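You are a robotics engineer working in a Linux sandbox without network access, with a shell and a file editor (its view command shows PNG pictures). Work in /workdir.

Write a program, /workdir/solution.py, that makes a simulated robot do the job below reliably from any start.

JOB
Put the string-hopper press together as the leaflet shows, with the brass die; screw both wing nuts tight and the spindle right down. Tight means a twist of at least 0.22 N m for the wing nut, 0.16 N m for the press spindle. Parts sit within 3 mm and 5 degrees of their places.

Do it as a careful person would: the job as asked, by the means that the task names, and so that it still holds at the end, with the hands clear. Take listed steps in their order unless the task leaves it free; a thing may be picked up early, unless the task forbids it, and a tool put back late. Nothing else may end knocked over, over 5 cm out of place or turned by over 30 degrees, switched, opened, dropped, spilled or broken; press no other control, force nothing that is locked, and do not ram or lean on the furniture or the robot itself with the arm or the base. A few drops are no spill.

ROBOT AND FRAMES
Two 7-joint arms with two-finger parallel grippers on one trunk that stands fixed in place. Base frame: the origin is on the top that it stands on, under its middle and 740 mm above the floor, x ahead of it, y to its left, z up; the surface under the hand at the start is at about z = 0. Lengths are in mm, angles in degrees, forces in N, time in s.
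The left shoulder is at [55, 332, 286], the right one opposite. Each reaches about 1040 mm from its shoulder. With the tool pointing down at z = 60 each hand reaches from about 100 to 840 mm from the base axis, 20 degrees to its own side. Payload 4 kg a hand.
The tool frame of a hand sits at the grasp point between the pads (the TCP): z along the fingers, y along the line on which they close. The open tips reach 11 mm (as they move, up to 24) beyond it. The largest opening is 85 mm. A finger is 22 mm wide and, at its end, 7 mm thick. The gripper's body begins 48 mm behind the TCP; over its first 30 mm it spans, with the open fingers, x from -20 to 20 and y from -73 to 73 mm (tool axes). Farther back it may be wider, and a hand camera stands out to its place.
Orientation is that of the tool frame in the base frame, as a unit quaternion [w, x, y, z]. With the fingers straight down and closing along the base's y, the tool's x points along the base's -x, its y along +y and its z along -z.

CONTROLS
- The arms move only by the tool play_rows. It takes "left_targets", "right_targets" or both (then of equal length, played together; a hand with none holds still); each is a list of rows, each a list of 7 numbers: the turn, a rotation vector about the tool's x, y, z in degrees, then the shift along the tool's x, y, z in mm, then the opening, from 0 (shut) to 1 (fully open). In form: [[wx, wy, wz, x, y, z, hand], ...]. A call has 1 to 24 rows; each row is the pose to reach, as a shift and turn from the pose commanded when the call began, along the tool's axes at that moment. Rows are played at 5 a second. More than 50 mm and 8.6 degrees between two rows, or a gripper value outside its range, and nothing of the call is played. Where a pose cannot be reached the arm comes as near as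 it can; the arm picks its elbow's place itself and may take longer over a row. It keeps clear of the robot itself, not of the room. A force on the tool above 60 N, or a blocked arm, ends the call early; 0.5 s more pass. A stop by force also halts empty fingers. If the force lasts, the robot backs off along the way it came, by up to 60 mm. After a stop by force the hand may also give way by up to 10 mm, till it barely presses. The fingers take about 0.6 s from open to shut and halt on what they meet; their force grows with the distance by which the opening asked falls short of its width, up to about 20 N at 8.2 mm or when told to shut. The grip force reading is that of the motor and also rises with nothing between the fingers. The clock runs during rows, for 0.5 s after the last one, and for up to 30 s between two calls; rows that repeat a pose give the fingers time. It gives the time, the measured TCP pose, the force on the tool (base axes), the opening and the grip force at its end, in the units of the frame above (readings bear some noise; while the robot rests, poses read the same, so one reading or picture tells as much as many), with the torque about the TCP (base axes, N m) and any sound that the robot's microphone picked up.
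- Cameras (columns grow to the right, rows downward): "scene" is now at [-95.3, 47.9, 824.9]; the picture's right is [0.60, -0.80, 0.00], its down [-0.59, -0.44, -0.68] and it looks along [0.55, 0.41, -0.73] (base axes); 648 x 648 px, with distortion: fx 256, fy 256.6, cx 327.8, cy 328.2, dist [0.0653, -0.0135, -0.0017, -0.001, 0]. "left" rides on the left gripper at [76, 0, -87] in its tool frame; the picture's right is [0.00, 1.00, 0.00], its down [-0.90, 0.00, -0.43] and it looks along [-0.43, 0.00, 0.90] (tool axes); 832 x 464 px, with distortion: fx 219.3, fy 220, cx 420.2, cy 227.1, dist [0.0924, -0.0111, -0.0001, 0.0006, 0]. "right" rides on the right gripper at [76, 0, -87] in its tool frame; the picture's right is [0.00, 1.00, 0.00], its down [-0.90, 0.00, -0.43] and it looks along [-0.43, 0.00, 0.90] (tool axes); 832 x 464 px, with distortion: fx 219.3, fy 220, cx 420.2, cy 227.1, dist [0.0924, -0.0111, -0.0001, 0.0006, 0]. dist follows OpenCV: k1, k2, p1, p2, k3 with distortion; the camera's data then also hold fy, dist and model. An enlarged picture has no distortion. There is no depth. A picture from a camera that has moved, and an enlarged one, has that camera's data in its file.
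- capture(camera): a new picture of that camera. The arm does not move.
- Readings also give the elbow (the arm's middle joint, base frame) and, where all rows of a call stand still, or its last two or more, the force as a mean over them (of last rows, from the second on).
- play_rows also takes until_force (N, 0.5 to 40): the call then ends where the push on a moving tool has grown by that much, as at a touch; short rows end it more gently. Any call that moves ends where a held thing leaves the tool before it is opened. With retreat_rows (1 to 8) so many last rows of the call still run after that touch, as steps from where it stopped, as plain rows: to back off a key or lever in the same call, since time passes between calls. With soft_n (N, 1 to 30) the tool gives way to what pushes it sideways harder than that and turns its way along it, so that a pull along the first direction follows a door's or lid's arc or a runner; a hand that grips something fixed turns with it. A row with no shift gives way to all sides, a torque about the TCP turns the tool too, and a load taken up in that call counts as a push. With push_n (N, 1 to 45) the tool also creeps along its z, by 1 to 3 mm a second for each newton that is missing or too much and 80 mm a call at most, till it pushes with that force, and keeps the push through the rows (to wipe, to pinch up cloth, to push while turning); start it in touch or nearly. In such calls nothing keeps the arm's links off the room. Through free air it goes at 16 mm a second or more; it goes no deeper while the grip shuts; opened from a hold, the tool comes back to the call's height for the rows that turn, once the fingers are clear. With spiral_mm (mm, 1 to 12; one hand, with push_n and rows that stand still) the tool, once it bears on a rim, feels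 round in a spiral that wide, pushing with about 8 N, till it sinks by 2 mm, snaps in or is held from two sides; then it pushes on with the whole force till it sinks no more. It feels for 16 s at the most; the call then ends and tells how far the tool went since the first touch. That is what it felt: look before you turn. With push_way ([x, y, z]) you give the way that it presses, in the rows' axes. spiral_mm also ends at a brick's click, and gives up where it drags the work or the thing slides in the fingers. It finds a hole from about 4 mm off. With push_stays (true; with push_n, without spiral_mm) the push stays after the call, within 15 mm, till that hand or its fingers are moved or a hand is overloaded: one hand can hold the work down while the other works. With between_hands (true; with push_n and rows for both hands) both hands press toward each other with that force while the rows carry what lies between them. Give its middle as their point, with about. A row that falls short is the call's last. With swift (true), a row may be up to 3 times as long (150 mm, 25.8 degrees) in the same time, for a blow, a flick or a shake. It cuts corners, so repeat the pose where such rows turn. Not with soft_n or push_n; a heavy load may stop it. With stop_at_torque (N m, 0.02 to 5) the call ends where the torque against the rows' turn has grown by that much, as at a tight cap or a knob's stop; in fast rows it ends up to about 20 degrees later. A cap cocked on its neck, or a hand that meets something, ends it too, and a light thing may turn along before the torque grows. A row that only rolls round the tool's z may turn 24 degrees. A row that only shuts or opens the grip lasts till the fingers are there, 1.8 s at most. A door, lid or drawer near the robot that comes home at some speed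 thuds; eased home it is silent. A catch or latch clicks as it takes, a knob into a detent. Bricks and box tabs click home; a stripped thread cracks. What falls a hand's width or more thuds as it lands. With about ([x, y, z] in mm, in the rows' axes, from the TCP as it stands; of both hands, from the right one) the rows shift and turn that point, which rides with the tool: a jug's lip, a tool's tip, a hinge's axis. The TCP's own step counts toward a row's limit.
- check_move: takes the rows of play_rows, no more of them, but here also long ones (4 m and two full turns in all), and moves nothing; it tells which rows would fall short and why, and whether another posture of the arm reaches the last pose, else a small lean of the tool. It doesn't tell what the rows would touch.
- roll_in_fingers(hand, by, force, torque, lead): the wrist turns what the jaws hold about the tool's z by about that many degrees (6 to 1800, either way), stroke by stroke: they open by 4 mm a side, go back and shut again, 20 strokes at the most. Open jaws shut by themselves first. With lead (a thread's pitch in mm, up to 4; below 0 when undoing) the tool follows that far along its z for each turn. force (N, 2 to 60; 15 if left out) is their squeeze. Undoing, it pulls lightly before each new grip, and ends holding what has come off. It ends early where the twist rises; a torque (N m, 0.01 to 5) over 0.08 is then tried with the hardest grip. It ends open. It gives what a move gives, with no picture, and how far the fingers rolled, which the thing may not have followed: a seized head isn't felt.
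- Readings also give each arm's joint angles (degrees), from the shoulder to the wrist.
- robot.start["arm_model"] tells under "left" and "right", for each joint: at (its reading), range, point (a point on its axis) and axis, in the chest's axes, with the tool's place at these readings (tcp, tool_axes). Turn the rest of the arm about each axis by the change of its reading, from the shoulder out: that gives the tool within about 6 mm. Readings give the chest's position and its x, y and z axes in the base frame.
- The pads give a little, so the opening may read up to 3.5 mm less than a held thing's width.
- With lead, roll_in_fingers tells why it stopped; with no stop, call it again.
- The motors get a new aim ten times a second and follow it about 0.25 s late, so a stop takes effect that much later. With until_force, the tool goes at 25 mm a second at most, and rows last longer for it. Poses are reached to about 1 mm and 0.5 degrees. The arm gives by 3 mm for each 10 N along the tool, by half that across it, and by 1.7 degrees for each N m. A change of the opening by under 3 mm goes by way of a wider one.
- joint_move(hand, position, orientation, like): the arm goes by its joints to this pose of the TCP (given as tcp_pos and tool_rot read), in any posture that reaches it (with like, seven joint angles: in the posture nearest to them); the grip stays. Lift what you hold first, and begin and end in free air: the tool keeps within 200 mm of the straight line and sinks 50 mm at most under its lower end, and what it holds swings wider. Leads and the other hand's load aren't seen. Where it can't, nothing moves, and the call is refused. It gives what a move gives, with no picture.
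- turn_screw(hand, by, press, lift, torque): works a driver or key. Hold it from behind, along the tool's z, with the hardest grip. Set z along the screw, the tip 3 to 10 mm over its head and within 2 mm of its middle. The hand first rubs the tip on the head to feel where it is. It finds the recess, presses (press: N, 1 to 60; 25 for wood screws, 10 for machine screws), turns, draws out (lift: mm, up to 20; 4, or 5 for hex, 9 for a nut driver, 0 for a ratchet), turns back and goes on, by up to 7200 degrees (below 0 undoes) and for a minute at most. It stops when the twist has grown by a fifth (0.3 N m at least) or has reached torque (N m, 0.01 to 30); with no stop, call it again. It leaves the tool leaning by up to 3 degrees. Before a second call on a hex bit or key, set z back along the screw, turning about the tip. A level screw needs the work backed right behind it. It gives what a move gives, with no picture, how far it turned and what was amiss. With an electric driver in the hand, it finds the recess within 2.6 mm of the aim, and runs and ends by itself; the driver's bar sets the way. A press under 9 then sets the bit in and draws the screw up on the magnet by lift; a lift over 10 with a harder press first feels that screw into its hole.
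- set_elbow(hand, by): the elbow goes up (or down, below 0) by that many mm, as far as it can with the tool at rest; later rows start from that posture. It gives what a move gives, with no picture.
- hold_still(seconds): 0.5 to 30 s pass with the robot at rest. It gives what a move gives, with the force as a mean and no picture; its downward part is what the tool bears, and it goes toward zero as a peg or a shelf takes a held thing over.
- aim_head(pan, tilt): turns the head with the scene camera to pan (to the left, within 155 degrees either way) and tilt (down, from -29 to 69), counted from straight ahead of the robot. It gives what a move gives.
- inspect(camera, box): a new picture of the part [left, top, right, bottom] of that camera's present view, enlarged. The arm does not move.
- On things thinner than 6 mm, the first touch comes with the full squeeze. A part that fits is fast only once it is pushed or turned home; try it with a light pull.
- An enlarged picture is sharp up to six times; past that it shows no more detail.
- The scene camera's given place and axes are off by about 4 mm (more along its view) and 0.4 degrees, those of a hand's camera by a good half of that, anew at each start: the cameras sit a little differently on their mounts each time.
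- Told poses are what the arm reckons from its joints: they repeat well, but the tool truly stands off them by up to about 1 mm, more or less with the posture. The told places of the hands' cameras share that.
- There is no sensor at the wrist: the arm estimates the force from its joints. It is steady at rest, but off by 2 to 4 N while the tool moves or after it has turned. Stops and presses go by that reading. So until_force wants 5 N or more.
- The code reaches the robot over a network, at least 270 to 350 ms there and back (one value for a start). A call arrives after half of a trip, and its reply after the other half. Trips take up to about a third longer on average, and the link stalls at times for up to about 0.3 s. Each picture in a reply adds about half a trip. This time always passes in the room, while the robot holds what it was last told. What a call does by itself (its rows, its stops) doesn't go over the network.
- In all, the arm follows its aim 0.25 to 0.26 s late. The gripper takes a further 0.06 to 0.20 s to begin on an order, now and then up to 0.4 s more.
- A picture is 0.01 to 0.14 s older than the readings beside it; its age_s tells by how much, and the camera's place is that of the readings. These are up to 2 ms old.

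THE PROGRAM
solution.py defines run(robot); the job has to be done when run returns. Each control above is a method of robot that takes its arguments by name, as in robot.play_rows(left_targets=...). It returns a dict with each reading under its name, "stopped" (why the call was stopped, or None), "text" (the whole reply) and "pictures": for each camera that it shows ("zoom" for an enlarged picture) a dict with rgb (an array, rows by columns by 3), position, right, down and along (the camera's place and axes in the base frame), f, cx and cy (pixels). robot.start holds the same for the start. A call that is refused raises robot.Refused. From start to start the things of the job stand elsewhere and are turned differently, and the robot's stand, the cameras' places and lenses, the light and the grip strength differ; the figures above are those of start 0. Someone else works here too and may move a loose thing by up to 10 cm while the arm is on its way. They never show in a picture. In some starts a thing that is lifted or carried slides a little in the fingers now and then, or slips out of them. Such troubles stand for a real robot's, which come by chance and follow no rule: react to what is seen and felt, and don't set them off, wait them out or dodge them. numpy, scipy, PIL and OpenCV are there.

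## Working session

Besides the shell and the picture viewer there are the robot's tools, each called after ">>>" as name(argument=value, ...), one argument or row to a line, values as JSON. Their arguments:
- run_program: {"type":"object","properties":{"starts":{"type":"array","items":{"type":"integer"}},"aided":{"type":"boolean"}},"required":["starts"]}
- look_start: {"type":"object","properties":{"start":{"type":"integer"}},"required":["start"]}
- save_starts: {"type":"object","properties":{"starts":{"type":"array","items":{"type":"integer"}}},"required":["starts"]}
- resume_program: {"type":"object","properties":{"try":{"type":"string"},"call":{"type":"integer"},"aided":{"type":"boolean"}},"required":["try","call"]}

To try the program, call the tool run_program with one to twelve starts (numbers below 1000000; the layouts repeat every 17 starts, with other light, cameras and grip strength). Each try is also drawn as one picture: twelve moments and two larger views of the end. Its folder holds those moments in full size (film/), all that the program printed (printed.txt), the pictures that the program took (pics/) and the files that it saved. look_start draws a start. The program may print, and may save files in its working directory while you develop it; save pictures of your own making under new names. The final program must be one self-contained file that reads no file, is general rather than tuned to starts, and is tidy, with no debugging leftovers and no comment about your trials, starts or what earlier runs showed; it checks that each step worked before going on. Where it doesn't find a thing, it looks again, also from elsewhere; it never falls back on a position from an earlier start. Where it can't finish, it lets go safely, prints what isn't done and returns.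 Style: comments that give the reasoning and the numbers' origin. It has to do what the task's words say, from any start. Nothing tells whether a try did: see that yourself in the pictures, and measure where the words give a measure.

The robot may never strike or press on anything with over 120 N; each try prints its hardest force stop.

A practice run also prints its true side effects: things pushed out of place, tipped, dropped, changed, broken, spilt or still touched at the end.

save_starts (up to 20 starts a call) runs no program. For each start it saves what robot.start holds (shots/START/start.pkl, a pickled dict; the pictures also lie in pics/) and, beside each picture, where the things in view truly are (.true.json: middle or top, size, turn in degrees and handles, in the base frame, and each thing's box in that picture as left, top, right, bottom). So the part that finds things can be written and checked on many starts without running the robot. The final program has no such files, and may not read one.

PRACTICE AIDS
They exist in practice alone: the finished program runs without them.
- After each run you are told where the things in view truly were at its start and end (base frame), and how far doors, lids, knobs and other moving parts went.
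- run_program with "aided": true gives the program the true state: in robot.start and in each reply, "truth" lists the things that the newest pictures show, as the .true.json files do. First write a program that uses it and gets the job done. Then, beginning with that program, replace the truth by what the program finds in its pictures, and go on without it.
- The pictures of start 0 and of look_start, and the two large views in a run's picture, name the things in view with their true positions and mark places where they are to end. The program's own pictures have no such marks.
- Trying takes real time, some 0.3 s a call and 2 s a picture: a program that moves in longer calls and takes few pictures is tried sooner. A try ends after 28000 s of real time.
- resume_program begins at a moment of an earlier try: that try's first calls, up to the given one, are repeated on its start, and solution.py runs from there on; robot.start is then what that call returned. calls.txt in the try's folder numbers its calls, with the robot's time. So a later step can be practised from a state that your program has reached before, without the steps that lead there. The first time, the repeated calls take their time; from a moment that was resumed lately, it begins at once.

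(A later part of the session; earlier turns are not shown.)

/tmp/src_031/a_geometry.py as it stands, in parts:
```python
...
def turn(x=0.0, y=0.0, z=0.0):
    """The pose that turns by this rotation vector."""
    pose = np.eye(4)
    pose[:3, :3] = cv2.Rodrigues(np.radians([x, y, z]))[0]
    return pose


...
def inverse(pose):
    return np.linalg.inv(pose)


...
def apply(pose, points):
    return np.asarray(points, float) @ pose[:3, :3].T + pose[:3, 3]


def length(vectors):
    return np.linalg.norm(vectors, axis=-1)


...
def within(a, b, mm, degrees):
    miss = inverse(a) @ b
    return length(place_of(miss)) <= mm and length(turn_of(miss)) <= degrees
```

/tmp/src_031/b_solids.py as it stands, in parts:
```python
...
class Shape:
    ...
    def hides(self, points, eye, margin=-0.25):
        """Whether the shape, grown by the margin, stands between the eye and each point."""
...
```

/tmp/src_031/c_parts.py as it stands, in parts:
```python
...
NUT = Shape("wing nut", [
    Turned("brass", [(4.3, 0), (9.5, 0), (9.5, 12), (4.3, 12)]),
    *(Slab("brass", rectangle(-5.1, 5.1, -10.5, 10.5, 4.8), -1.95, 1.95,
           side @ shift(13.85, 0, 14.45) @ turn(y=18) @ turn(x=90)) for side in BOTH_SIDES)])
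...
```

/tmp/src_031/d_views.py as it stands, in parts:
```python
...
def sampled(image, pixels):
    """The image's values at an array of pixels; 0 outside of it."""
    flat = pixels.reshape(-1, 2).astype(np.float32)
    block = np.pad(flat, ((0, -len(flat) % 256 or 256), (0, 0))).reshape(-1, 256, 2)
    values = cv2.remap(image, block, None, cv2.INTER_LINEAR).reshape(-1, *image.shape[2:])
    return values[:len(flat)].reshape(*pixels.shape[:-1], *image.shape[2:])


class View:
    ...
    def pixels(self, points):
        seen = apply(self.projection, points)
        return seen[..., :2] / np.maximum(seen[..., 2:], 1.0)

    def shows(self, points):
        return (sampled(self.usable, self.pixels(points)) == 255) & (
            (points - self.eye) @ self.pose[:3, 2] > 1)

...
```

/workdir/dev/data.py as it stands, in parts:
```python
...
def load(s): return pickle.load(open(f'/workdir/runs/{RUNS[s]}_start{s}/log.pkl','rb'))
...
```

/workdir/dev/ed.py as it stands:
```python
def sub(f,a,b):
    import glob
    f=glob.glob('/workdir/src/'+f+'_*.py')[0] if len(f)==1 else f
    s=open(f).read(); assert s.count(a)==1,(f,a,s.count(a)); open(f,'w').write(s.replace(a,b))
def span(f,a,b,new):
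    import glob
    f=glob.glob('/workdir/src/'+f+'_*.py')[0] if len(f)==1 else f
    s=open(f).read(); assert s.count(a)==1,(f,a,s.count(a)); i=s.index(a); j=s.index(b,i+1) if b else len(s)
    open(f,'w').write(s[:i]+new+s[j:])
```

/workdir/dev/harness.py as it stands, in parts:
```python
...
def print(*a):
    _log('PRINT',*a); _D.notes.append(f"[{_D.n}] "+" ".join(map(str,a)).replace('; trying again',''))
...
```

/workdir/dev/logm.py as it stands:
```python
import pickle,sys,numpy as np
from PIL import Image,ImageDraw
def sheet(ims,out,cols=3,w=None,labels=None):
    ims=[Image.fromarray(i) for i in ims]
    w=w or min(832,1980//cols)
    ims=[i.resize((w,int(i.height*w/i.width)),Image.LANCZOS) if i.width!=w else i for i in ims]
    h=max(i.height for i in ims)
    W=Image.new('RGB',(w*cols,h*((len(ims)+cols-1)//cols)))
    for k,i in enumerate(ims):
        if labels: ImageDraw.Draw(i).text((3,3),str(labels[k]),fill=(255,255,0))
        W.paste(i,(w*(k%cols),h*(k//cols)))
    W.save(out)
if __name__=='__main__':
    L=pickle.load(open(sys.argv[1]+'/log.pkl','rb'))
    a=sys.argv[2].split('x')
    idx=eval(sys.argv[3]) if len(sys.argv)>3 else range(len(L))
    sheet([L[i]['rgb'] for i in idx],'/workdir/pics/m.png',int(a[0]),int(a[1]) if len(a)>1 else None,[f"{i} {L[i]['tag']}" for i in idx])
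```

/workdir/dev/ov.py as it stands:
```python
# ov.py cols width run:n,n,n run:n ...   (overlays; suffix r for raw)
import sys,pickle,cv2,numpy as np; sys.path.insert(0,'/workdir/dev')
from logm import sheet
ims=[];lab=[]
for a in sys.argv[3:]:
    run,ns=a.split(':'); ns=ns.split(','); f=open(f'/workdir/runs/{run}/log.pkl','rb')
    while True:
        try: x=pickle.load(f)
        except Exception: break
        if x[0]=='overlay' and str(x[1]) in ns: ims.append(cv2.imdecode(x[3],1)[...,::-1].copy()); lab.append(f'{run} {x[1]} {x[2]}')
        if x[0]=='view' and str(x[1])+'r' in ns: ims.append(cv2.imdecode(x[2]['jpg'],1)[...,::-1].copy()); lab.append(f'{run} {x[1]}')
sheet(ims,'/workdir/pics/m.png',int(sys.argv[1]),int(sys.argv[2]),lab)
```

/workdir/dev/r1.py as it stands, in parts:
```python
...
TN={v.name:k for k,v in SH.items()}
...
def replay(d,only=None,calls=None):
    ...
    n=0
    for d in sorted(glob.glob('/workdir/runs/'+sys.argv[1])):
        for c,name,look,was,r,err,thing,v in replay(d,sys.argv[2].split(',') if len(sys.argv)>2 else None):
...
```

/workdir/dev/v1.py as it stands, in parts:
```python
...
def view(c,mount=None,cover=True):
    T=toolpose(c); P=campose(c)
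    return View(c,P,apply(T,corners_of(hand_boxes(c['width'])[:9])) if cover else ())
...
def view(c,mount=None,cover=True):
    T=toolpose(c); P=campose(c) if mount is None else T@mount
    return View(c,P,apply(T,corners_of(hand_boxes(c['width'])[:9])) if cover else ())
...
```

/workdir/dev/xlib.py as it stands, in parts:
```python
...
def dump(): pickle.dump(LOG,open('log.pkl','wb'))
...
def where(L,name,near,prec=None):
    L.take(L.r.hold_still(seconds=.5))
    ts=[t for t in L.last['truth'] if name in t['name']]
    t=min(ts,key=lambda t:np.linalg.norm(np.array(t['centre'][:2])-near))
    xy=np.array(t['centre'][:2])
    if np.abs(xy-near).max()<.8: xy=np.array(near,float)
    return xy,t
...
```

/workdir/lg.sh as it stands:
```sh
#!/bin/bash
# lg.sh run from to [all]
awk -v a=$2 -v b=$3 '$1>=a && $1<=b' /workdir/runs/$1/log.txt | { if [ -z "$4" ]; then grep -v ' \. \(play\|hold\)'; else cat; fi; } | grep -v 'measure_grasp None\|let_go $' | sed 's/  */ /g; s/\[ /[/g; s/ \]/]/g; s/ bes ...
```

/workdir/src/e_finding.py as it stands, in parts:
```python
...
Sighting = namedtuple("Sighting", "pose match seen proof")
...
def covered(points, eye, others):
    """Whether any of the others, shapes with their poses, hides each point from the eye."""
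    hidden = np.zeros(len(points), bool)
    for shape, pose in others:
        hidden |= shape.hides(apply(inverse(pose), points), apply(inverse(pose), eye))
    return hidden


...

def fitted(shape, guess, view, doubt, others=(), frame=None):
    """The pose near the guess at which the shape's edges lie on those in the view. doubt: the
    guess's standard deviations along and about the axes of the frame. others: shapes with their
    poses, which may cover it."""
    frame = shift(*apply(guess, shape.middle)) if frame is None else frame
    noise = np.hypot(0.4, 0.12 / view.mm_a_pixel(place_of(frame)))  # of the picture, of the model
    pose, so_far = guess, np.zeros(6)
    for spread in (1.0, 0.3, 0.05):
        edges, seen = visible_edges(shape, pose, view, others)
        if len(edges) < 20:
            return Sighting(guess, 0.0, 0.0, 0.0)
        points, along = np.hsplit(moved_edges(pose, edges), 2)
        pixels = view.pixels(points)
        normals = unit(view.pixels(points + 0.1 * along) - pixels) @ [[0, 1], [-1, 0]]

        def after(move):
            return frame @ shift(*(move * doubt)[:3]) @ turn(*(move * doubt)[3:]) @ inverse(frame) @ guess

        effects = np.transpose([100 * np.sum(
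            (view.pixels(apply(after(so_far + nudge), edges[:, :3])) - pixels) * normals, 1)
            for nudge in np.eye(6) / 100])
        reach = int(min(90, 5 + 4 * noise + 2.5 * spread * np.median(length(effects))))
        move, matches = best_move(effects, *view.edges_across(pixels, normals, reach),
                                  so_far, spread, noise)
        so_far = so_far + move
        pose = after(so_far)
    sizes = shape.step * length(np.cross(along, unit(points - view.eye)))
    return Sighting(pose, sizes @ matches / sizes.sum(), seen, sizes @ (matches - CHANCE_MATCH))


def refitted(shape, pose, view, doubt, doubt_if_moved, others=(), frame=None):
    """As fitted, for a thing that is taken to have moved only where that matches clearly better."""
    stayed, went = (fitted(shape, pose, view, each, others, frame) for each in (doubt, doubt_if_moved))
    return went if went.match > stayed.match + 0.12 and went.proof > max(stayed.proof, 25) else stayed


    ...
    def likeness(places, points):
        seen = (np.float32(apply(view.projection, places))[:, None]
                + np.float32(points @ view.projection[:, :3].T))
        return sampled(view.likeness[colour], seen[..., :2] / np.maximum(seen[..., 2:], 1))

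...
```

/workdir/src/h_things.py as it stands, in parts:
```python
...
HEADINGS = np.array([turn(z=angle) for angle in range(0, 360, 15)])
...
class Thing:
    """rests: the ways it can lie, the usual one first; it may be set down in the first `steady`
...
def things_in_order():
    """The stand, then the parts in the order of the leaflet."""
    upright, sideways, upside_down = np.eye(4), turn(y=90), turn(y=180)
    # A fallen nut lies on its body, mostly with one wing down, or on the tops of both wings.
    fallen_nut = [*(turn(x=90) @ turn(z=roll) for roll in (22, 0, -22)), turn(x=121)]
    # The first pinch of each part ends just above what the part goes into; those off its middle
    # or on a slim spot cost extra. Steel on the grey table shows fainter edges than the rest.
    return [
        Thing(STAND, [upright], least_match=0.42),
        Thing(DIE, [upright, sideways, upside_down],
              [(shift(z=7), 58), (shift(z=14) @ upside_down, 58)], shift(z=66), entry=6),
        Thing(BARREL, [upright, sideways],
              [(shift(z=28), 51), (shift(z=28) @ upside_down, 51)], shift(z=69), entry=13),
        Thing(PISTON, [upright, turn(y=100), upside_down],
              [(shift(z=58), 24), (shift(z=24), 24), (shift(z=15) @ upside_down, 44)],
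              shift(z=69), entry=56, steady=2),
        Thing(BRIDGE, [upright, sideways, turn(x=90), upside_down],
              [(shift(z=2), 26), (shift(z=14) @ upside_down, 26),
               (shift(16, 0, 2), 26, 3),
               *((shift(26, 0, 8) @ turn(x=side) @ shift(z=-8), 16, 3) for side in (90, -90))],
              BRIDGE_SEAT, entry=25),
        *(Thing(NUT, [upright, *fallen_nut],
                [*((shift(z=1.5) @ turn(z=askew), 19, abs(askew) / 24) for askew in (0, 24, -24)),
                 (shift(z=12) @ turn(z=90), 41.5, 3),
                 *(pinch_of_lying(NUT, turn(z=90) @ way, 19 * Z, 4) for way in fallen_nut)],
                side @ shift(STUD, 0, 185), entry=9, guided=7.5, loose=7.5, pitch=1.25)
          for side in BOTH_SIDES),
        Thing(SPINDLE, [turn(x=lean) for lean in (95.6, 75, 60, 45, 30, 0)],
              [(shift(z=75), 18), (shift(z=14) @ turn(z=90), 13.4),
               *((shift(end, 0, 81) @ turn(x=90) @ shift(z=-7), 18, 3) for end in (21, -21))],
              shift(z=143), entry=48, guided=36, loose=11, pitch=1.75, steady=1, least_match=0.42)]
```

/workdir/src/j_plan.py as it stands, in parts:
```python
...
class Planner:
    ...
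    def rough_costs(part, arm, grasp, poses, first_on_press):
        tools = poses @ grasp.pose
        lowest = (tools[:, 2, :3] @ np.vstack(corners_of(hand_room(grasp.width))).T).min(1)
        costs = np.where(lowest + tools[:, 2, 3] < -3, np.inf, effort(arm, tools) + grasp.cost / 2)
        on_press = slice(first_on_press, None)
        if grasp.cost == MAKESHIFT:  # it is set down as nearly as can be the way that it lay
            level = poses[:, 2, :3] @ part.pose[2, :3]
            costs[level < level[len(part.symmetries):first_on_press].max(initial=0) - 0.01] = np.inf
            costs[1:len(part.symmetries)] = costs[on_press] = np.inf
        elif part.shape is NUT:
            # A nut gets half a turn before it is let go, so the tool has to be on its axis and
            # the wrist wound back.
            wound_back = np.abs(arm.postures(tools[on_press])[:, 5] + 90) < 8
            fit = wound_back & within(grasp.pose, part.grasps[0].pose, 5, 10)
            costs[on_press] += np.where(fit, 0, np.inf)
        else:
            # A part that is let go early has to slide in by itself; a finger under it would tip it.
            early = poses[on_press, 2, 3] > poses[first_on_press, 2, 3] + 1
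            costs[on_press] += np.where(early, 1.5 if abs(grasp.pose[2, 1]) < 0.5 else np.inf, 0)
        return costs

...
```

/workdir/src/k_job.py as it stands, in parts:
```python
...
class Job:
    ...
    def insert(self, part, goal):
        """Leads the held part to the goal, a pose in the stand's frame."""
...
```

```bash
cd /workdir && python3 - <<'EOF'
import sys; sys.path.insert(0,'dev')
from ed import *
sub('j','''            fit = wound_back & within(grasp.pose, part.grasps[0].pose, 5, 10)
            costs[on_press] += np.where(fit, 0, np.inf)''','''            on_axis = any(within(pose, grasp.pose, 5, 12) for pose in HEADINGS @ part.grasps[0].pose)
            costs[on_press] += np.where(wound_back & on_axis, 0, np.inf)''')
EOF
g(){ echo "== $1"; ./lg.sh $1 $2 $3 | cut -c1-190 | grep "next_move\|PRINT\|refused\|recognise"; }; g 032_start51 185 232; g 032_start51 270 430 | head -50; g 032_start53 290 312;  g 032_start59 290 310
```

```text
== 032_start51
 198 266.1 recognise -> piston True [368.1 556.4 70.3] h-45.9 l0.6 m0.77 s0.65 p188 n20 | true [367. 556. 105.] y-77.0 t0 err [0.7 0.3 1.3]
 198 266.1 next_move -> ? AttributeError("'NoneType' object has no attribute 'arm'")
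 198 266.1 next_move -> ? AttributeError("'NoneType' object has no attribute 'arm'")
 198 266.1 PRINT bridge: the hands find no way to move it; trying again
 202 273.4 recognise -> bridge False [846. 242.3 12.5] h125.6 l89.9 m0.00 s0.00 p0 n1 | true [458. 406. 11.] y-146.0 t0 err [396.9 -157.3 1.5]
 204 273.4 recognise -> bridge True [458.2 405.6 -1.2] h34.0 l0.1 m0.74 s1.00 p429 n12 | true [458. 406. 11.] y-146.0 t0 err [0.2 -0.4 -1.2]
 206 273.4 next_move -> left w26 c0.0 [458.2 405.6 25.6] h34.0 l179.9 => [365.9 555.3 194.6] h59.4 l180.0 True
 211 282.3 recognise -> bridge True [458. 405.5 -0.8] h34.0 l0.1 m0.78 s1.00 p370 n14 | true [458. 406. 11.] y-146.0 t0 err [0. -0.5 -0.7]
 214 286.1 recognise -> bridge True [458. 405.6 -0.7] h33.9 l0.1 m0.75 s1.00 p336 n14 | true [458. 406. 11.] y-146.0 t0 err [0.1 -0.4 -0.5]
 217 291.3 next_move -> left w26 c0.0 [458.1 405.4 27.1] h34.1 l179.8 => [366.1 555.2 195.6] h59.5 l179.9 True
 222 297.1 PRINT bridge: TESTDROP; trying again
 227 302.1 recognise -> bridge True [458.1 404.9 -0.7] h33.7 l0.1 m0.74 s0.89 p307 n13 | true [458. 405. 11.] y-146.0 t0 err [0.1 -0.2 -0.7]
 229 302.1 next_move -> left w26 c0.0 [458.1 404.8 26.1] h33.7 l179.9 => [365.9 555.3 194.6] h59.4 l180.0 True
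== 032_start51
 271 358.1 next_move -> left w19 c0.0 [194.9 399.3 26.5] h101.8 l135.2 => [356.7 752.8 27.4] h-164.8 l135.1 False
 276 370.5 PRINT wing nut: TESTDROP; trying again
 281 375.8 recognise -> wing nut False [357.2 725.9 -0.2] h-0.1 l0.4 m0.01 s1.00 p-44 n3 | true [238. 702. 12.] y24.0 t180 err [119.3 23.8 0.1]
 283 375.8 recognise -> wing nut False [607. 974.2 10.3] h-146.0 l83.3 m0.29 s1.00 p8 n17 | true [238. 702. 12.] y24.0 t180 err [362.4 282.5 -0.3]
 284 375.8 recognise -> wing nut False [545.3 880.4 8.3] h-152.6 l88.0 m0.32 s1.00 p16 n17 | true [238. 702. 12.] y24.0 t180 err [301.5 189.3 -3.3]
 285 375.8 recognise -> wing nut False [494. 882.7 10.7] h11.6 l78.5 m0.23 s1.00 p-4 n17 | true [238. 702. 12.] y24.0 t180 err [257.8 168.8 1.2]
 286 375.8 recognise -> wing nut False [609.2 887. 13.3] h2.4 l84.7 m0.28 s1.00 p6 n17 | true [238. 702. 12.] y24.0 t180 err [371.7 172.8 2.5]
 287 375.8 recognise -> wing nut False [737.6 763.8 9.1] h-172.9 l84.2 m0.37 s1.00 p26 n17 | true [238. 702. 12.] y24.0 t180 err [498.3 74. -1.7]
 295 395.7 recognise -> wing nut False [356. 728.6 0.4] h1.0 l7.3 m0.01 s1.00 p-50 n3 | true [238. 702. 12.] y24.0 t180 err [118.3 25. 0.6]
 297 395.7 recognise -> wing nut False [105.7 493.8 -0.4] h120.0 l0.1 m0.64 s0.95 p86 n15 | true [105. 493. 12.] y120.0 t0 err [0.7 0.8 -0.]
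 298 395.7 recognise -> wing nut False [438.3 394.2 11.9] h-125.0 l111.2 m0.43 s0.26 p10 n15 | true [105. 493. 12.] y120.0 t0 err [323.7 -92.6 -4.5]
 299 395.7 recognise -> wing nut False [401.2 418.8 0.] h45.0 l0.0 m0.00 s0.00 p0 n15 | true [105. 493. 12.] y120.0 t0 err [296.2 -74.2 0.3]
 300 395.7 recognise -> wing nut False [232.8 704.6 4.6] h22.8 l16.3 m0.56 s1.00 p67 n17 | true [238. 702. 12.] y24.0 t180 err [-2. 1.4 4.4]
 301 395.7 recognise -> wing nut False [438.1 393.4 11.8] h-122.2 l111.8 m0.37 s0.26 p7 n15 | true [105. 493. 12.] y120.0 t0 err [323.5 -93.4 -4.8]
 307 408.2 recognise -> wing nut False [358. 725.1 -0.5] h-0.2 l1.7 m0.00 s1.00 p-51 n3 | true [238. 702. 12.] y24.0 t180 err [120.1 22.7 -0.2]
 309 408.2 recognise -> wing nut False [197.1 389.9 0.] h75.0 l0.0 m0.00 s0.00 p0 n15 | true [105. 493. 12.] y120.0 t0 err [92.1 -103.1 0.3]
 310 408.2 recognise -> wing nut False [158.7 411.3 6.5] h29.3 l82.6 m0.47 s0.29 p14 n15 | true [105. 493. 12.] y120.0 t0 err [60.2 -92.1 -4.]
 311 408.2 recognise -> wing nut False [323. 537.3 0.] h60.0 l0.0 m0.00 s0.00 p0 n30 | true [238. 702. 12.] y24.0 t180 err [85. -164.7 0.3]
 312 408.2 recognise -> wing nut False [157.7 411.6 8.5] h36.6 l88.5 m0.48 s0.36 p18 n15 | true [105. 493. 12.] y120.0 t0 err [60.2 -91.2 -3.2]
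 313 408.2 recognise -> wing nut False [549.3 821.6 1.1] h90.8 l8.7 m0.36 s0.64 p14 n17 | true [238. 702. 12.] y24.0 t180 err [312.6 120.9 1.3]
 319 420.8 recognise -> wing nut False [357.8 724.8 -0.1] h7.2 l3.4 m0.01 s1.00 p-51 n3 | true [238. 702. 12.] y24.0 t180 err [120.4 22.5 0.2]
 321 420.8 recognise -> wing nut False [553.3 831.1 6.8] h27.1 l80.1 m0.31 s1.00 p13 n17 | true [238. 702. 12.] y24.0 t180 err [321.1 118.5 -3.1]
 322 420.8 recognise -> wing nut False [648. 759.4 9.9] h-35.2 l98.6 m0.25 s1.00 p0 n17 | true [238. 702. 12.] y24.0 t180 err [402.8 47.6 -3.9]
 323 420.8 recognise -> wing nut False [514.6 888.5 14.] h-46.2 l125.8 m0.25 s1.00 p0 n17 | true [238. 702. 12.] y24.0 t180 err [269.1 179.9 -5.2]
 324 420.8 recognise -> wing nut False [232.8 699.1 3.7] h38.3 l0.8 m0.40 s1.00 p30 n17 | true [238. 702. 12.] y24.0 t180 err [-5.1 -2.8 4.1]
 325 420.8 recognise -> wing nut False [573.3 814.6 16.5] h-102.7 l133.4 m0.25 s1.00 p-1 n17 | true [238. 702. 12.] y24.0 t180 err [326.5 114. -4.]
 331 433.3 recognise -> wing nut False [356.7 724.6 -0.2] h0.8 l0.7 m0.01 s1.00 p-53 n3 | true [238. 702. 12.] y24.0 t180 err [118.8 22.7 0.1]
 333 433.3 recognise -> wing nut False [105.5 493.8 -0.6] h119.5 l0.1 m0.64 s0.92 p79 n15 | true [105. 493. 12.] y120.0 t0 err [0.6 0.8 -0.2]
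 334 433.3 recognise -> wing nut False [564.6 833.9 8.1] h-6.9 l89.6 m0.27 s1.00 p5 n17 | true [238. 702. 12.] y24.0 t180 err [325.1 119.7 -3.8]
 335 433.3 recognise -> wing nut False [649.5 749.3 -0.4] h140.7 l0.1 m0.28 s1.00 p7 n17 | true [238. 702. 12.] y24.0 t180 err [411.5 47.3 -0.]
 336 433.3 recognise -> wing nut False [236.3 697.9 3.] h85.9 l1.8 m0.36 s1.00 p22 n17 | true [238. 702. 12.] y24.0 t180 err [-1.4 -4. 3.3]
 337 433.3 recognise -> wing nut False [506.1 862.5 6.4] h163.6 l83.1 m0.30 s0.96 p13 n17 | true [238. 702. 12.] y24.0 t180 err [270.7 172.5 -4.1]
 343 447.4 recognise -> wing nut False [357.3 724. 0.] h0.1 l0.0 m0.01 s1.00 p-51 n3 | true [238. 702. 12.] y24.0 t180 err [119.3 22. 0.3]
 345 447.4 recognise -> wing nut False [629. 766.3 9.9] h18.4 l94.1 m0.28 s1.00 p5 n17 | true [238. 702. 12.] y24.0 t180 err [394.3 52.5 -3.]
 346 447.4 recognise -> wing nut False [166.8 439.5 6.8] h29.7 l90.1 m0.65 s0.18 p15 n15 | true [105. 493. 12.] y120.0 t0 err [67.9 -64.2 -5.2]
 347 447.4 recognise -> wing nut False [547.8 833.7 14.7] h34.9 l121.6 m0.30 s1.00 p11 n17 | true [238. 702. 12.] y24.0 t180 err [314.6 122.3 -3.8]
 348 447.4 recognise -> wing nut False [516.3 880.3 8.3] h-101.0 l84.4 m0.27 s1.00 p5 n17 | true [238. 702. 12.] y24.0 t180 err [266.2 180.1 -2.5]
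 349 447.4 recognise -> wing nut False [165.5 439. 6.9] h29.7 l86.8 m0.62 s0.29 p25 n15 | true [105. 493. 12.] y120.0 t0 err [66.8 -64.6 -4.4]
 355 460.7 recognise -> wing nut False [356.6 725.4 -0.8] h4.1 l1.5 m0.01 s1.00 p-51 n3 | true [238. 702. 12.] y24.0 t180 err [118.8 23.7 -0.5]
 357 460.7 recognise -> wing nut False [563.4 834.5 8.8] h0.1 l87.9 m0.31 s1.00 p14 n17 | true [238. 702. 12.] y24.0 t180 err [325.2 120.2 -2.7]
 358 460.7 recognise -> wing nut False [105.6 494.2 -0.3] h119.5 l0.1 m0.65 s0.99 p83 n15 | true [105. 493. 12.] y120.0 t0 err [0.6 1.2 0.1]
 359 460.7 recognise -> wing nut False [627.3 749.3 0.1] h123.3 l3.7 m0.28 s1.00 p6 n17 | true [238. 702. 12.] y24.0 t180 err [389.1 48. 0.4]
 360 460.7 recognise -> wing nut False [238.1 698.9 2.8] h174.9 l1.4 m0.44 s1.00 p41 n17 | true [238. 702. 12.] y24.0 t180 err [0.3 -2.9 3.1]
 361 460.7 recognise -> wing nut False [627.4 749.3 0.1] h122.4 l2.8 m0.27 s1.00 p4 n17 | true [238. 702. 12.] y24.0 t180 err [389.2 47.9 0.4]
 367 474.5 recognise -> wing nut False [357.4 724.8 0.] h0.0 l0.0 m0.00 s0.00 p0 n1 | true [238. 702. 12.] y24.0 t180 err [119.4 22.8 0.3]
 369 474.5 recognise -> wing nut False [105.1 493.6 -0.3] h120.6 l0.3 m0.70 s0.91 p94 n15 | true [105. 493. 12.] y120.0 t0 err [0.2 0.6 0.]
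 370 474.5 recognise -> wing nut False [235.3 707.3 3.4] h64.3 l0.6 m0.36 s1.00 p24 n17 | true [238. 702. 12.] y24.0 t180 err [-2.7 5.1 3.7]
 371 474.5 recognise -> wing nut False [394. 569.4 0.] h165.0 l0.0 m0.00 s0.00 p0 n30 | true [238. 702. 12.] y24.0 t180 err [156. -132.6 0.3]
 372 474.5 recognise -> wing nut False [360.6 568.6 20.8] h-129.5 l87.4 m0.55 s0.24 p19 n30 | true [238. 702. 12.] y24.0 t180 err [113.1 -125.6 9.3]
== 032_start53
 290 414.6 recognise -> bridge True [498. 356.6 -0.4] h46.8 l0.1 m0.84 s1.00 p398 n14 | true [498. 356. 11.] y47.0 t0 err [0. 0.7 -0.3]
 293 420.0 next_move -> left w26 c0.0 [498.6 356.8 26.4] h46.9 l179.7 => [406.9 489.4 194.8] h97.1 l179.9 True
 298 428.7 PRINT bridge: TESTDROP; trying again
 303 434.3 recognise -> bridge False [363.5 401.6 22.] h-82.6 l180.0 m0.28 s0.45 p10 n28 | true [457. 455. 26.] y81.0 t0 err [-93.5 -53.4 -15.]
 305 434.3 recognise -> bridge False [854.4 231.1 12.3] h142.1 l86.0 m0.35 s1.00 p65 n13 | true [457. 455. 26.] y81.0 t0 err [404.1 -215.2 -12.9]
 306 434.3 recognise -> bridge True [455. 458.6 38.6] h-98.2 l173.9 m0.66 s0.99 p263 n26 | true [457. 455. 26.] y81.0 t0 err [-1.2 3.1 3.3]
 306 434.3 next_move -> ? AttributeError("'NoneType' object has no attribute 'arm'")
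 306 434.3 next_move -> ? AttributeError("'NoneType' object has no attribute 'arm'")
 306 434.3 PRINT bridge: the hands find no way to move it; trying again
 310 448.0 recognise -> bridge True [454.8 457.2 39.9] h-98.1 l173.0 m0.69 s1.00 p289 n25 | true [457. 455. 26.] y81.0 t0 err [-1.1 2.9 2.9]
 310 448.0 next_move -> ? AttributeError("'NoneType' object has no attribute 'arm'")
 310 448.0 next_move -> ? AttributeError("'NoneType' object has no attribute 'arm'")
 310 448.0 PRINT bridge: the hands find no way to move it; trying again
== 032_start59
 292 414.0 recognise -> bridge True [430.7 413.5 -1.] h54.9 l0.2 m0.70 s1.00 p305 n14 | true [430. 414. 11.] y-125.0 t0 err [0.7 -0.5 -1.]
 295 419.6 next_move -> left w26 c0.0 [430.8 413.3 26.5] h55.0 l179.7 => [368.5 594.7 195.8] h46.6 l179.6 True
 300 428.4 PRINT bridge: TESTDROP; trying again
 305 433.8 recognise -> bridge True [419.3 564.2 35.3] h-129.1 l179.8 m0.62 s0.99 p239 n27 | true [406. 549. 26.] y-129.0 t0 err [13.3 15.1 -1.7]
 305 433.8 next_move -> ? AttributeError("'NoneType' object has no attribute 'arm'")
 305 433.8 next_move -> ? AttributeError("'NoneType' object has no attribute 'arm'")
 305 433.8 PRINT bridge: the hands find no way to move it; trying again
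 309 443.1 recognise -> bridge True [419.8 564.4 34.8] h-129.1 l179.2 m0.63 s1.00 p246 n27 | true [406. 549. 26.] y-129.0 t0 err [13.9 15.4 -1.7]
 309 443.1 next_move -> ? AttributeError("'NoneType' object has no attribute 'arm'")
 309 443.1 next_move -> ? AttributeError("'NoneType' object has no attribute 'arm'")
 309 443.1 PRINT bridge: the hands find no way to move it; trying again
```

```bash
cd /workdir && grep "recognise -> bridge True" runs/032_start51/log.txt | head -1 | sed 's/  */ /g'; n=$(grep "recognise -> bridge True" runs/032_start51/log.txt | head -1 | awk '{print $1}'); python3 dev/ov.py 3 520 032_start51:$n,300,336 032_start53:306 032_start59:305 032_start61:208,210,216,220 && grep -A8 "put bridge checkpoint" runs/031_start39/log.txt | grep hold | sed 's/  */ /g'
```

```text
 24 23.3 recognise -> bridge True [846. 242.3 12.5] h125.6 l89.9 best [846.1 242.1 12.8] h125.6 l90.0 m0.61 s1.00 p225 n14 | true [458. 406. 11.] y-146.0 t0 err [ 397.1 -157.5 1.8]
 172 276.0 . hold [377.3 603. 248.1] F [ 0.1 -1.4 -4. ] T [ 0.07 -0.01 -0.08] w 26.0 q [-53 22 -3 92 -14 72 -64]
```

View /workdir/pics/m.png

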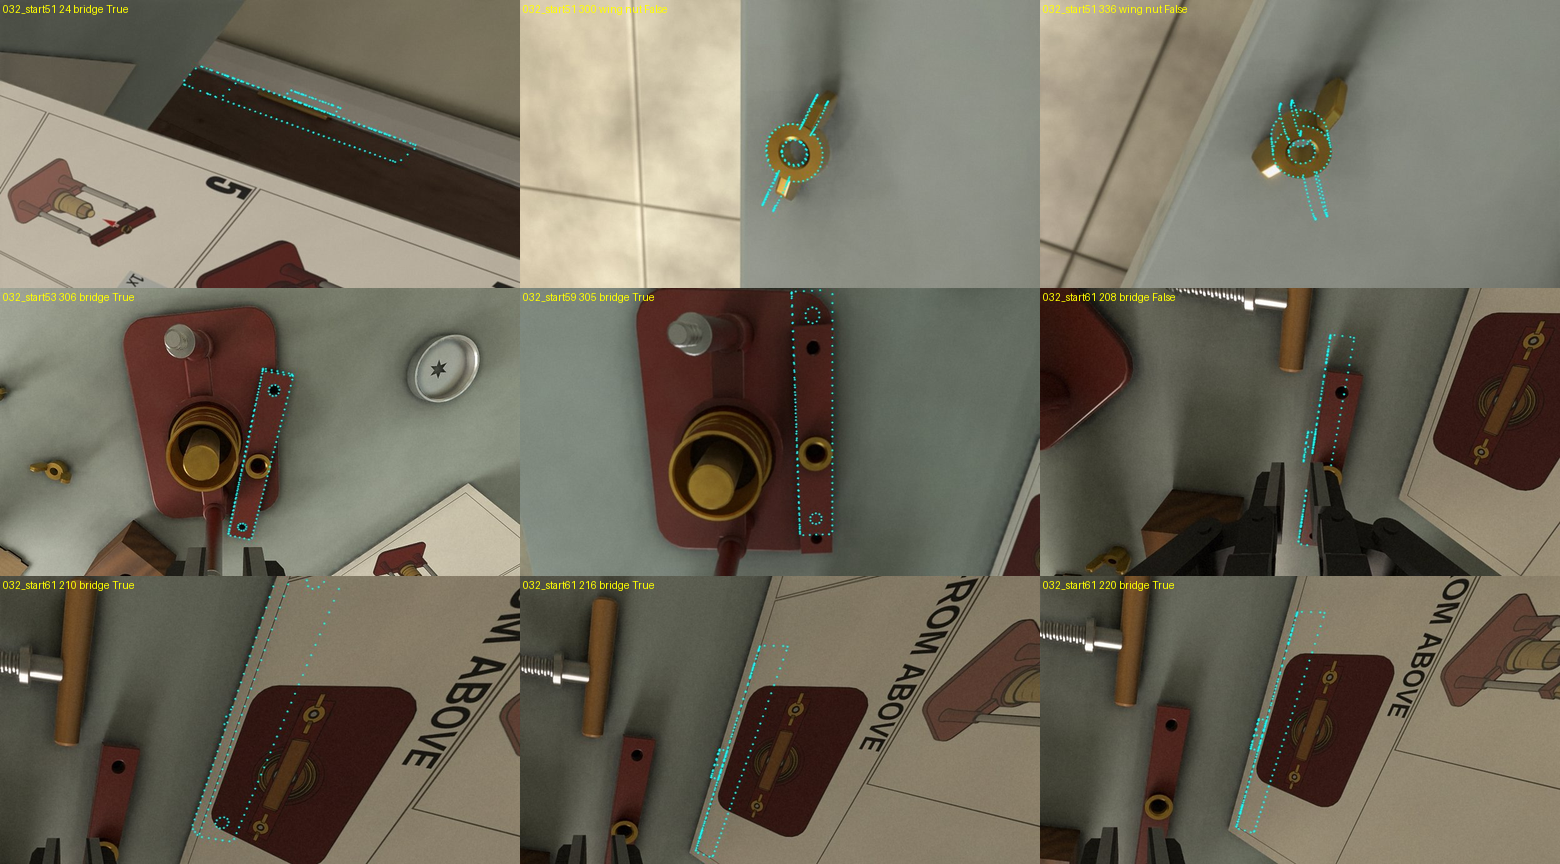

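```bash
cd /workdir && python3 - <<'EOF'
import sys; sys.path.insert(0,'dev')
from ed import *
sub('h','''    fallen_nut = [*(turn(x=90) @ turn(z=roll) for roll in (22, 0, -22)), turn(x=121)]''','''    fallen_nut = [*(turn(x=90) @ turn(z=roll) for roll in (22, 0, -22)), turn(x=121)]''')
sub('h','''Thing(NUT, [upright, *fallen_nut],''','''Thing(NUT, [upright, *fallen_nut, upside_down],''')
sub('h','''entry=9, guided=7.5, loose=7.5, pitch=1.25)''','''entry=9, guided=7.5, loose=7.5, pitch=1.25, steady=5)''')
EOF
cat > dev/r2.py <<'EOF'
# features of accepted and nearly accepted fits
__name__='x'; exec(open('/workdir/dev/r1.py').read())
import inspect
src=open('/workdir/src/e_finding.py').read()
src=src[src.index('def fitted'):src.index('def refitted')].replace("    return Sighting(pose, sizes @","    FITS.append((shape,pose,sizes,matches,normals,seen,others))\n    return Sighting(pose, sizes @")
exec(src)
from scipy.linalg import eigh
def colours(shape,pose,view,others):
    out={}
    pts=apply(pose,shape.skin); ok=view.shows(pts)&~shape.hides(shape.skin,apply(inverse(pose),view.eye))&~covered(pts,view.eye,others)
    for c in ('red','wood','brass'):
        k=ok&(shape.materials==c)
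        if k.any(): out[c]=(round(float(sampled(view.likeness[c],view.pixels(pts[k])).mean()),2),int(k.sum()))
    return out
FITS=[]; R=[]
for d in sorted(sum((glob.glob('/workdir/runs/'+g) for g in sys.argv[2:]),[])):
    for c,name,look,was,r,err,thing,v in replay(d):
        fs=[f for f in FITS if f[0].name==name and f[5]>0.2]; FITS.clear()
        if not fs: continue
        sh,pose,sz,m,nr,seen,others=max(fs,key=lambda f:f[2]@(f[3]-.25))
        match=sz@m/sz.sum()
        if match<0.38: continue
        weak=eigh((nr.T*sz*m)@nr,(nr.T*sz)@nr+1e-6*np.eye(2))[0][0]
        ts=[t for t in v.truth if t['name']==TN[name]]; mid=apply(pose,thing.shape.middle); e=min([length(mid-t['centre']) for t in ts],default=999)
        R.append((d[-11:],c,name,look,r,e,match,weak,seen,sz@(m-.25),colours(sh,pose,v,others),pose[2,3]))
    pickle.dump(R,open(sys.argv[1],'wb'))
EOF
timeout 575 python3 dev/r2.py /tmp/f1.pkl '032_start6*' '032_start5[39]' '032_start72' '031_start3*' '031_start[56]*' & timeout 575 python3 dev/r2.py /tmp/f2.pkl '031_start4*' '032_start51'; wait; ls -la /tmp/f?.pkl
```

```text
-rw-r--r-- 1 agent agent 82102 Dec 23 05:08 /tmp/f1.pkl
-rw-r--r-- 1 agent agent 44884 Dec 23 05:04 /tmp/f2.pkl
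```

```bash
cd /workdir && cat > /tmp/an.py <<'EOF'
import pickle,numpy as np,collections
R=pickle.load(open('/tmp/f1.pkl','rb'))+pickle.load(open('/tmp/f2.pkl','rb'))
print(collections.Counter(r[0] for r in R))
main={'stand':'red','bridge':'red','piston':'wood','spindle':'wood'}
for name in ('stand','brass die','barrel','piston','bridge','wing nut','spindle'):
    for lab in (True,False):
        X=[r for r in R if r[2]==name and (r[5]<6)==lab and (r[4] or r[6]>0.45)]
        if not X: continue
        col=np.array([r[10].get(main.get(name,'brass'),(np.nan,0))[0] for r in X]); q=[0,3,10,50] if lab else [50,90,97,100]
        print(name,lab,len(X),'match',np.percentile([r[6] for r in X],q).round(2),'weak',np.percentile([r[7] for r in X],q).round(2),'col',np.nanpercentile(col,q).round(2))
        for r,c in zip(X,col):
            if (lab and (c<0.3 or r[7]<0.36)) or (not lab and r[4]): print('     ',r[0],r[1],'look' if r[3] else 'scan',r[4],f'e{r[5]:.0f} m{r[6]:.2f} w{r[7]:.2f} s{r[8]:.2f} z{r[11]:.0f}',r[10])
EOF
python3 /tmp/an.py | cut -c1-200 | head -80
```

```text
Counter({'032_start72': 119, '032_start60': 79, '031_start44': 72, '032_start59': 54, '032_start53': 51, '031_start37': 48, '031_start47': 48, '031_start55': 47, '031_start46': 45, '032_start61': 43, 
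stand True 14 match [0.51 0.52 0.53 0.56] weak [0.47 0.48 0.49 0.52] col [0.8  0.81 0.82 0.86]
stand False 1 match [0.53 0.53 0.53 0.53] weak [0.5 0.5 0.5 0.5] col [0.98 0.98 0.98 0.98]
      032_start72 17 scan True e7 m0.53 w0.50 s0.85 z1 {'red': (0.98, 363)}
brass die True 79 match [0.65 0.69 0.75 0.81] weak [0.63 0.67 0.73 0.79] col [0.6  0.64 0.68 0.89]
brass die False 8 match [0.57 0.61 0.62 0.62] weak [0.46 0.58 0.6  0.61] col [0.73 0.83 0.84 0.84]
      032_start72 18 scan True e276 m0.62 w0.61 s1.00 z-7 {'brass': (0.8, 325)}
barrel True 80 match [0.59 0.69 0.74 0.79] weak [0.51 0.63 0.71 0.77] col [0.02 0.18 0.4  0.74]
      031_start55 134 look True e0 m0.76 w0.75 s0.89 z69 {'brass': (0.14, 275)}
      032_start60 176 look True e1 m0.78 w0.78 s0.90 z69 {'brass': (0.02, 275)}
      032_start61 156 look True e1 m0.78 w0.77 s0.92 z69 {'brass': (0.19, 302)}
      032_start72 186 look True e5 m0.75 w0.60 s0.81 z74 {'brass': (0.27, 200)}
      031_start44 102 look True e0 m0.82 w0.79 s0.92 z69 {'brass': (0.28, 300)}
      031_start47 105 look True e1 m0.78 w0.76 s0.92 z68 {'brass': (0.18, 304)}
barrel False 2 match [0.61 0.72 0.74 0.75] weak [0.55 0.69 0.72 0.73] col [0.5  0.68 0.72 0.73]
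      032_start72 19 scan True e10 m0.75 w0.73 s1.00 z7 {'brass': (0.73, 317)}
piston True 77 match [0.52 0.59 0.66 0.72] weak [0.45 0.54 0.62 0.69] col [0.16 0.37 0.49 0.73]
      032_start59 268 look False e2 m0.53 w0.53 s0.46 z70 {'wood': (0.16, 35), 'brass': (0.84, 40)}
bridge True 76 match [0.48 0.63 0.65 0.75] weak [0.2  0.52 0.58 0.7 ] col [-0.05  0.03  0.39  0.58]
      032_start72 296 scan False e4 m0.48 w0.20 s0.43 z-0 {'red': (0.29, 36), 'brass': (-1.0, 1)}
      032_start72 363 scan True e3 m0.62 w0.50 s1.00 z-2 {'red': (-0.0, 66), 'brass': (0.78, 33)}
      032_start72 371 look True e2 m0.64 w0.61 s1.00 z-1 {'red': (-0.05, 54), 'brass': (0.61, 30)}
      032_start72 374 look True e2 m0.63 w0.53 s1.00 z-1 {'red': (-0.05, 54), 'brass': (0.6, 30)}
      031_start43 164 look True e1 m0.69 w0.66 s0.95 z169 {'red': (0.13, 34), 'brass': (0.64, 30)}
bridge False 54 match [0.68 0.82 0.84 0.85] weak [0.32 0.8  0.81 0.84] col [0.4  0.73 0.83 0.87]
      032_start53 314 look True e7 m0.67 w0.39 s1.00 z42 {'red': (0.57, 73)}
      032_start53 318 look True e6 m0.73 w0.58 s1.00 z42 {'red': (0.57, 73)}
      032_start53 322 look True e7 m0.75 w0.57 s1.00 z43 {'red': (0.55, 73)}
      032_start53 326 look True e7 m0.76 w0.64 s1.00 z43 {'red': (0.42, 73)}
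      032_start53 330 look True e7 m0.77 w0.69 s1.00 z43 {'red': (0.42, 73)}
      032_start53 334 look True e7 m0.78 w0.67 s1.00 z43 {'red': (0.47, 73)}
      032_start53 338 look True e7 m0.82 w0.68 s1.00 z43 {'red': (0.43, 73)}
      032_start53 342 look True e7 m0.82 w0.67 s1.00 z43 {'red': (0.42, 73)}
      032_start53 346 look True e7 m0.82 w0.67 s1.00 z43 {'red': (0.48, 73)}
      032_start53 350 look True e7 m0.82 w0.62 s1.00 z43 {'red': (0.42, 73)}
      032_start53 354 look True e7 m0.82 w0.63 s1.00 z43 {'red': (0.44, 73)}
      032_start53 358 look True e7 m0.82 w0.69 s1.00 z43 {'red': (0.47, 73)}
      032_start53 362 look True e7 m0.79 w0.70 s1.00 z43 {'red': (0.35, 73)}
      032_start59 305 look True e27 m0.61 w0.07 s0.92 z35 {'red': (0.87, 68)}
      032_start59 309 look True e21 m0.65 w0.22 s1.00 z34 {'red': (0.83, 71)}
      032_start59 313 look True e20 m0.65 w0.16 s1.00 z36 {'red': (0.84, 71)}
      032_start59 321 look True e20 m0.60 w0.13 s1.00 z35 {'red': (0.83, 71)}
      032_start59 329 look True e6 m0.85 w0.81 s1.00 z31 {'red': (0.5, 73)}
      032_start59 333 look True e6 m0.81 w0.80 s1.00 z31 {'red': (0.49, 73)}
      032_start59 337 look True e6 m0.82 w0.81 s1.00 z31 {'red': (0.38, 56)}
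      032_start59 341 look True e6 m0.83 w0.79 s1.00 z31 {'red': (0.3, 56)}
      032_start59 345 look True e6 m0.82 w0.80 s1.00 z31 {'red': (0.47, 56)}
      032_start59 349 look True e6 m0.82 w0.80 s1.00 z31 {'red': (0.33, 56)}
      032_start59 353 look True e6 m0.84 w0.84 s1.00 z31 {'red': (0.42, 56)}
      032_start61 214 look True e141 m0.55 w0.08 s0.93 z22 {'red': (-0.17, 70), 'brass': (-1.0, 2)}
      032_start61 220 look True e110 m0.71 w0.29 s1.00 z17 {'red': (-0.72, 71), 'brass': (-1.0, 25)}
      032_start61 224 look True e110 m0.70 w0.12 s1.00 z16 {'red': (-0.75, 71), 'brass': (-1.0, 23)}
      032_start61 228 look True e109 m0.71 w0.23 s1.00 z16 {'red': (-0.74, 76), 'brass': (-1.0, 24)}
      032_start61 232 look True e109 m0.70 w0.26 s1.00 z16 {'red': (-0.55, 88), 'brass': (-1.0, 24)}
      032_start61 236 look True e110 m0.68 w0.10 s1.00 z14 {'red': (-0.55, 88), 'brass': (-1.0, 24)}
      032_start61 240 look True e109 m0.68 w0.29 s1.00 z13 {'red': (-0.55, 88), 'brass': (-1.0, 25)}
      032_start61 244 look True e109 m0.66 w0.24 s1.00 z13 {'red': (-0.55, 88), 'brass': (-1.0, 26)}
      032_start61 248 look True e108 m0.66 w0.26 s1.00 z13 {'red': (-0.55, 89), 'brass': (-1.0, 25)}
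      032_start61 252 look True e112 m0.66 w0.03 s1.00 z16 {'red': (-0.57, 88), 'brass': (-1.0, 27)}
      032_start61 256 look True e111 m0.63 w0.11 s1.00 z16 {'red': (-0.57, 88), 'brass': (-1.0, 27)}
      032_start61 260 look True e112 m0.64 w0.00 s1.00 z16 {'red': (-0.57, 88), 'brass': (-1.0, 26)}
      032_start61 264 look True e112 m0.62 w0.00 s1.00 z15 {'red': (-0.58, 88), 'brass': (-1.0, 25)}
      032_start61 268 look True e112 m0.62 w0.00 s1.00 z16 {'red': (-0.58, 88), 'brass': (-1.0, 26)}
      032_start72 313 scan True e189 m0.71 w0.27 s1.00 z88 {'red': (0.61, 73), 'brass': (-1.0, 24)}
      032_start72 387 look True e11 m0.59 w0.40 s0.89 z-2 {'red': (0.76, 65), 'brass': (0.31, 33)}
      032_start72 397 look True e8 m0.59 w0.38 s0.90 z2 {'red': (0.6, 63), 'brass': (0.24, 34)}
      032_start72 405 look True e9 m0.55 w0.34 s0.89 z26 {'red': (0.83, 62), 'brass': (-1.0, 23)}
      032_start72 415 look True e9 m0.69 w0.58 s0.81 z22 {'red': (0.18, 47)}
      032_start72 432 look True e11 m0.70 w0.48 s0.77 z20 {'red': (0.53, 56)}
      032_start72 435 look True e9 m0.59 w0.52 s0.96 z26 {'red': (0.67, 73), 'brass': (-1.0, 20)}
wing nut True 284 match [0.61 0.67 0.71 0.76] weak [0.57 0.64 0.68 0.74] col [0.01 0.31 0.47 0.82]
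      032_start72 525 scan True e1 m0.77 w0.74 s1.00 z14 {'brass': (0.09, 143)}
      032_start72 535 look True e1 m0.76 w0.73 s1.00 z15 {'brass': (0.18, 151)}
      032_start72 538 look True e1 m0.75 w0.69 s1.00 z14 {'brass': (0.23, 148)}
      032_start72 589 look True e2 m0.76 w0.71 s0.98 z191 {'brass': (0.23, 143)}
      031_start43 192 look True e0 m0.79 w0.77 s1.00 z191 {'brass': (0.23, 142)}
      031_start43 200 look True e1 m0.76 w0.72 s1.00 z192 {'brass': (0.01, 135)}
wing nut False 8 match [0.59 0.74 0.74 0.74] weak [0.5  0.66 0.67 0.67] col [0.32 0.8  0.8  0.8 ]
      032_start72 24 scan True e7 m0.74 w0.67 s1.00 z1 {'brass': (0.8, 142)}
      032_start72 27 scan True e6 m0.73 w0.66 s1.00 z1 {'brass': (0.57, 144)}
```

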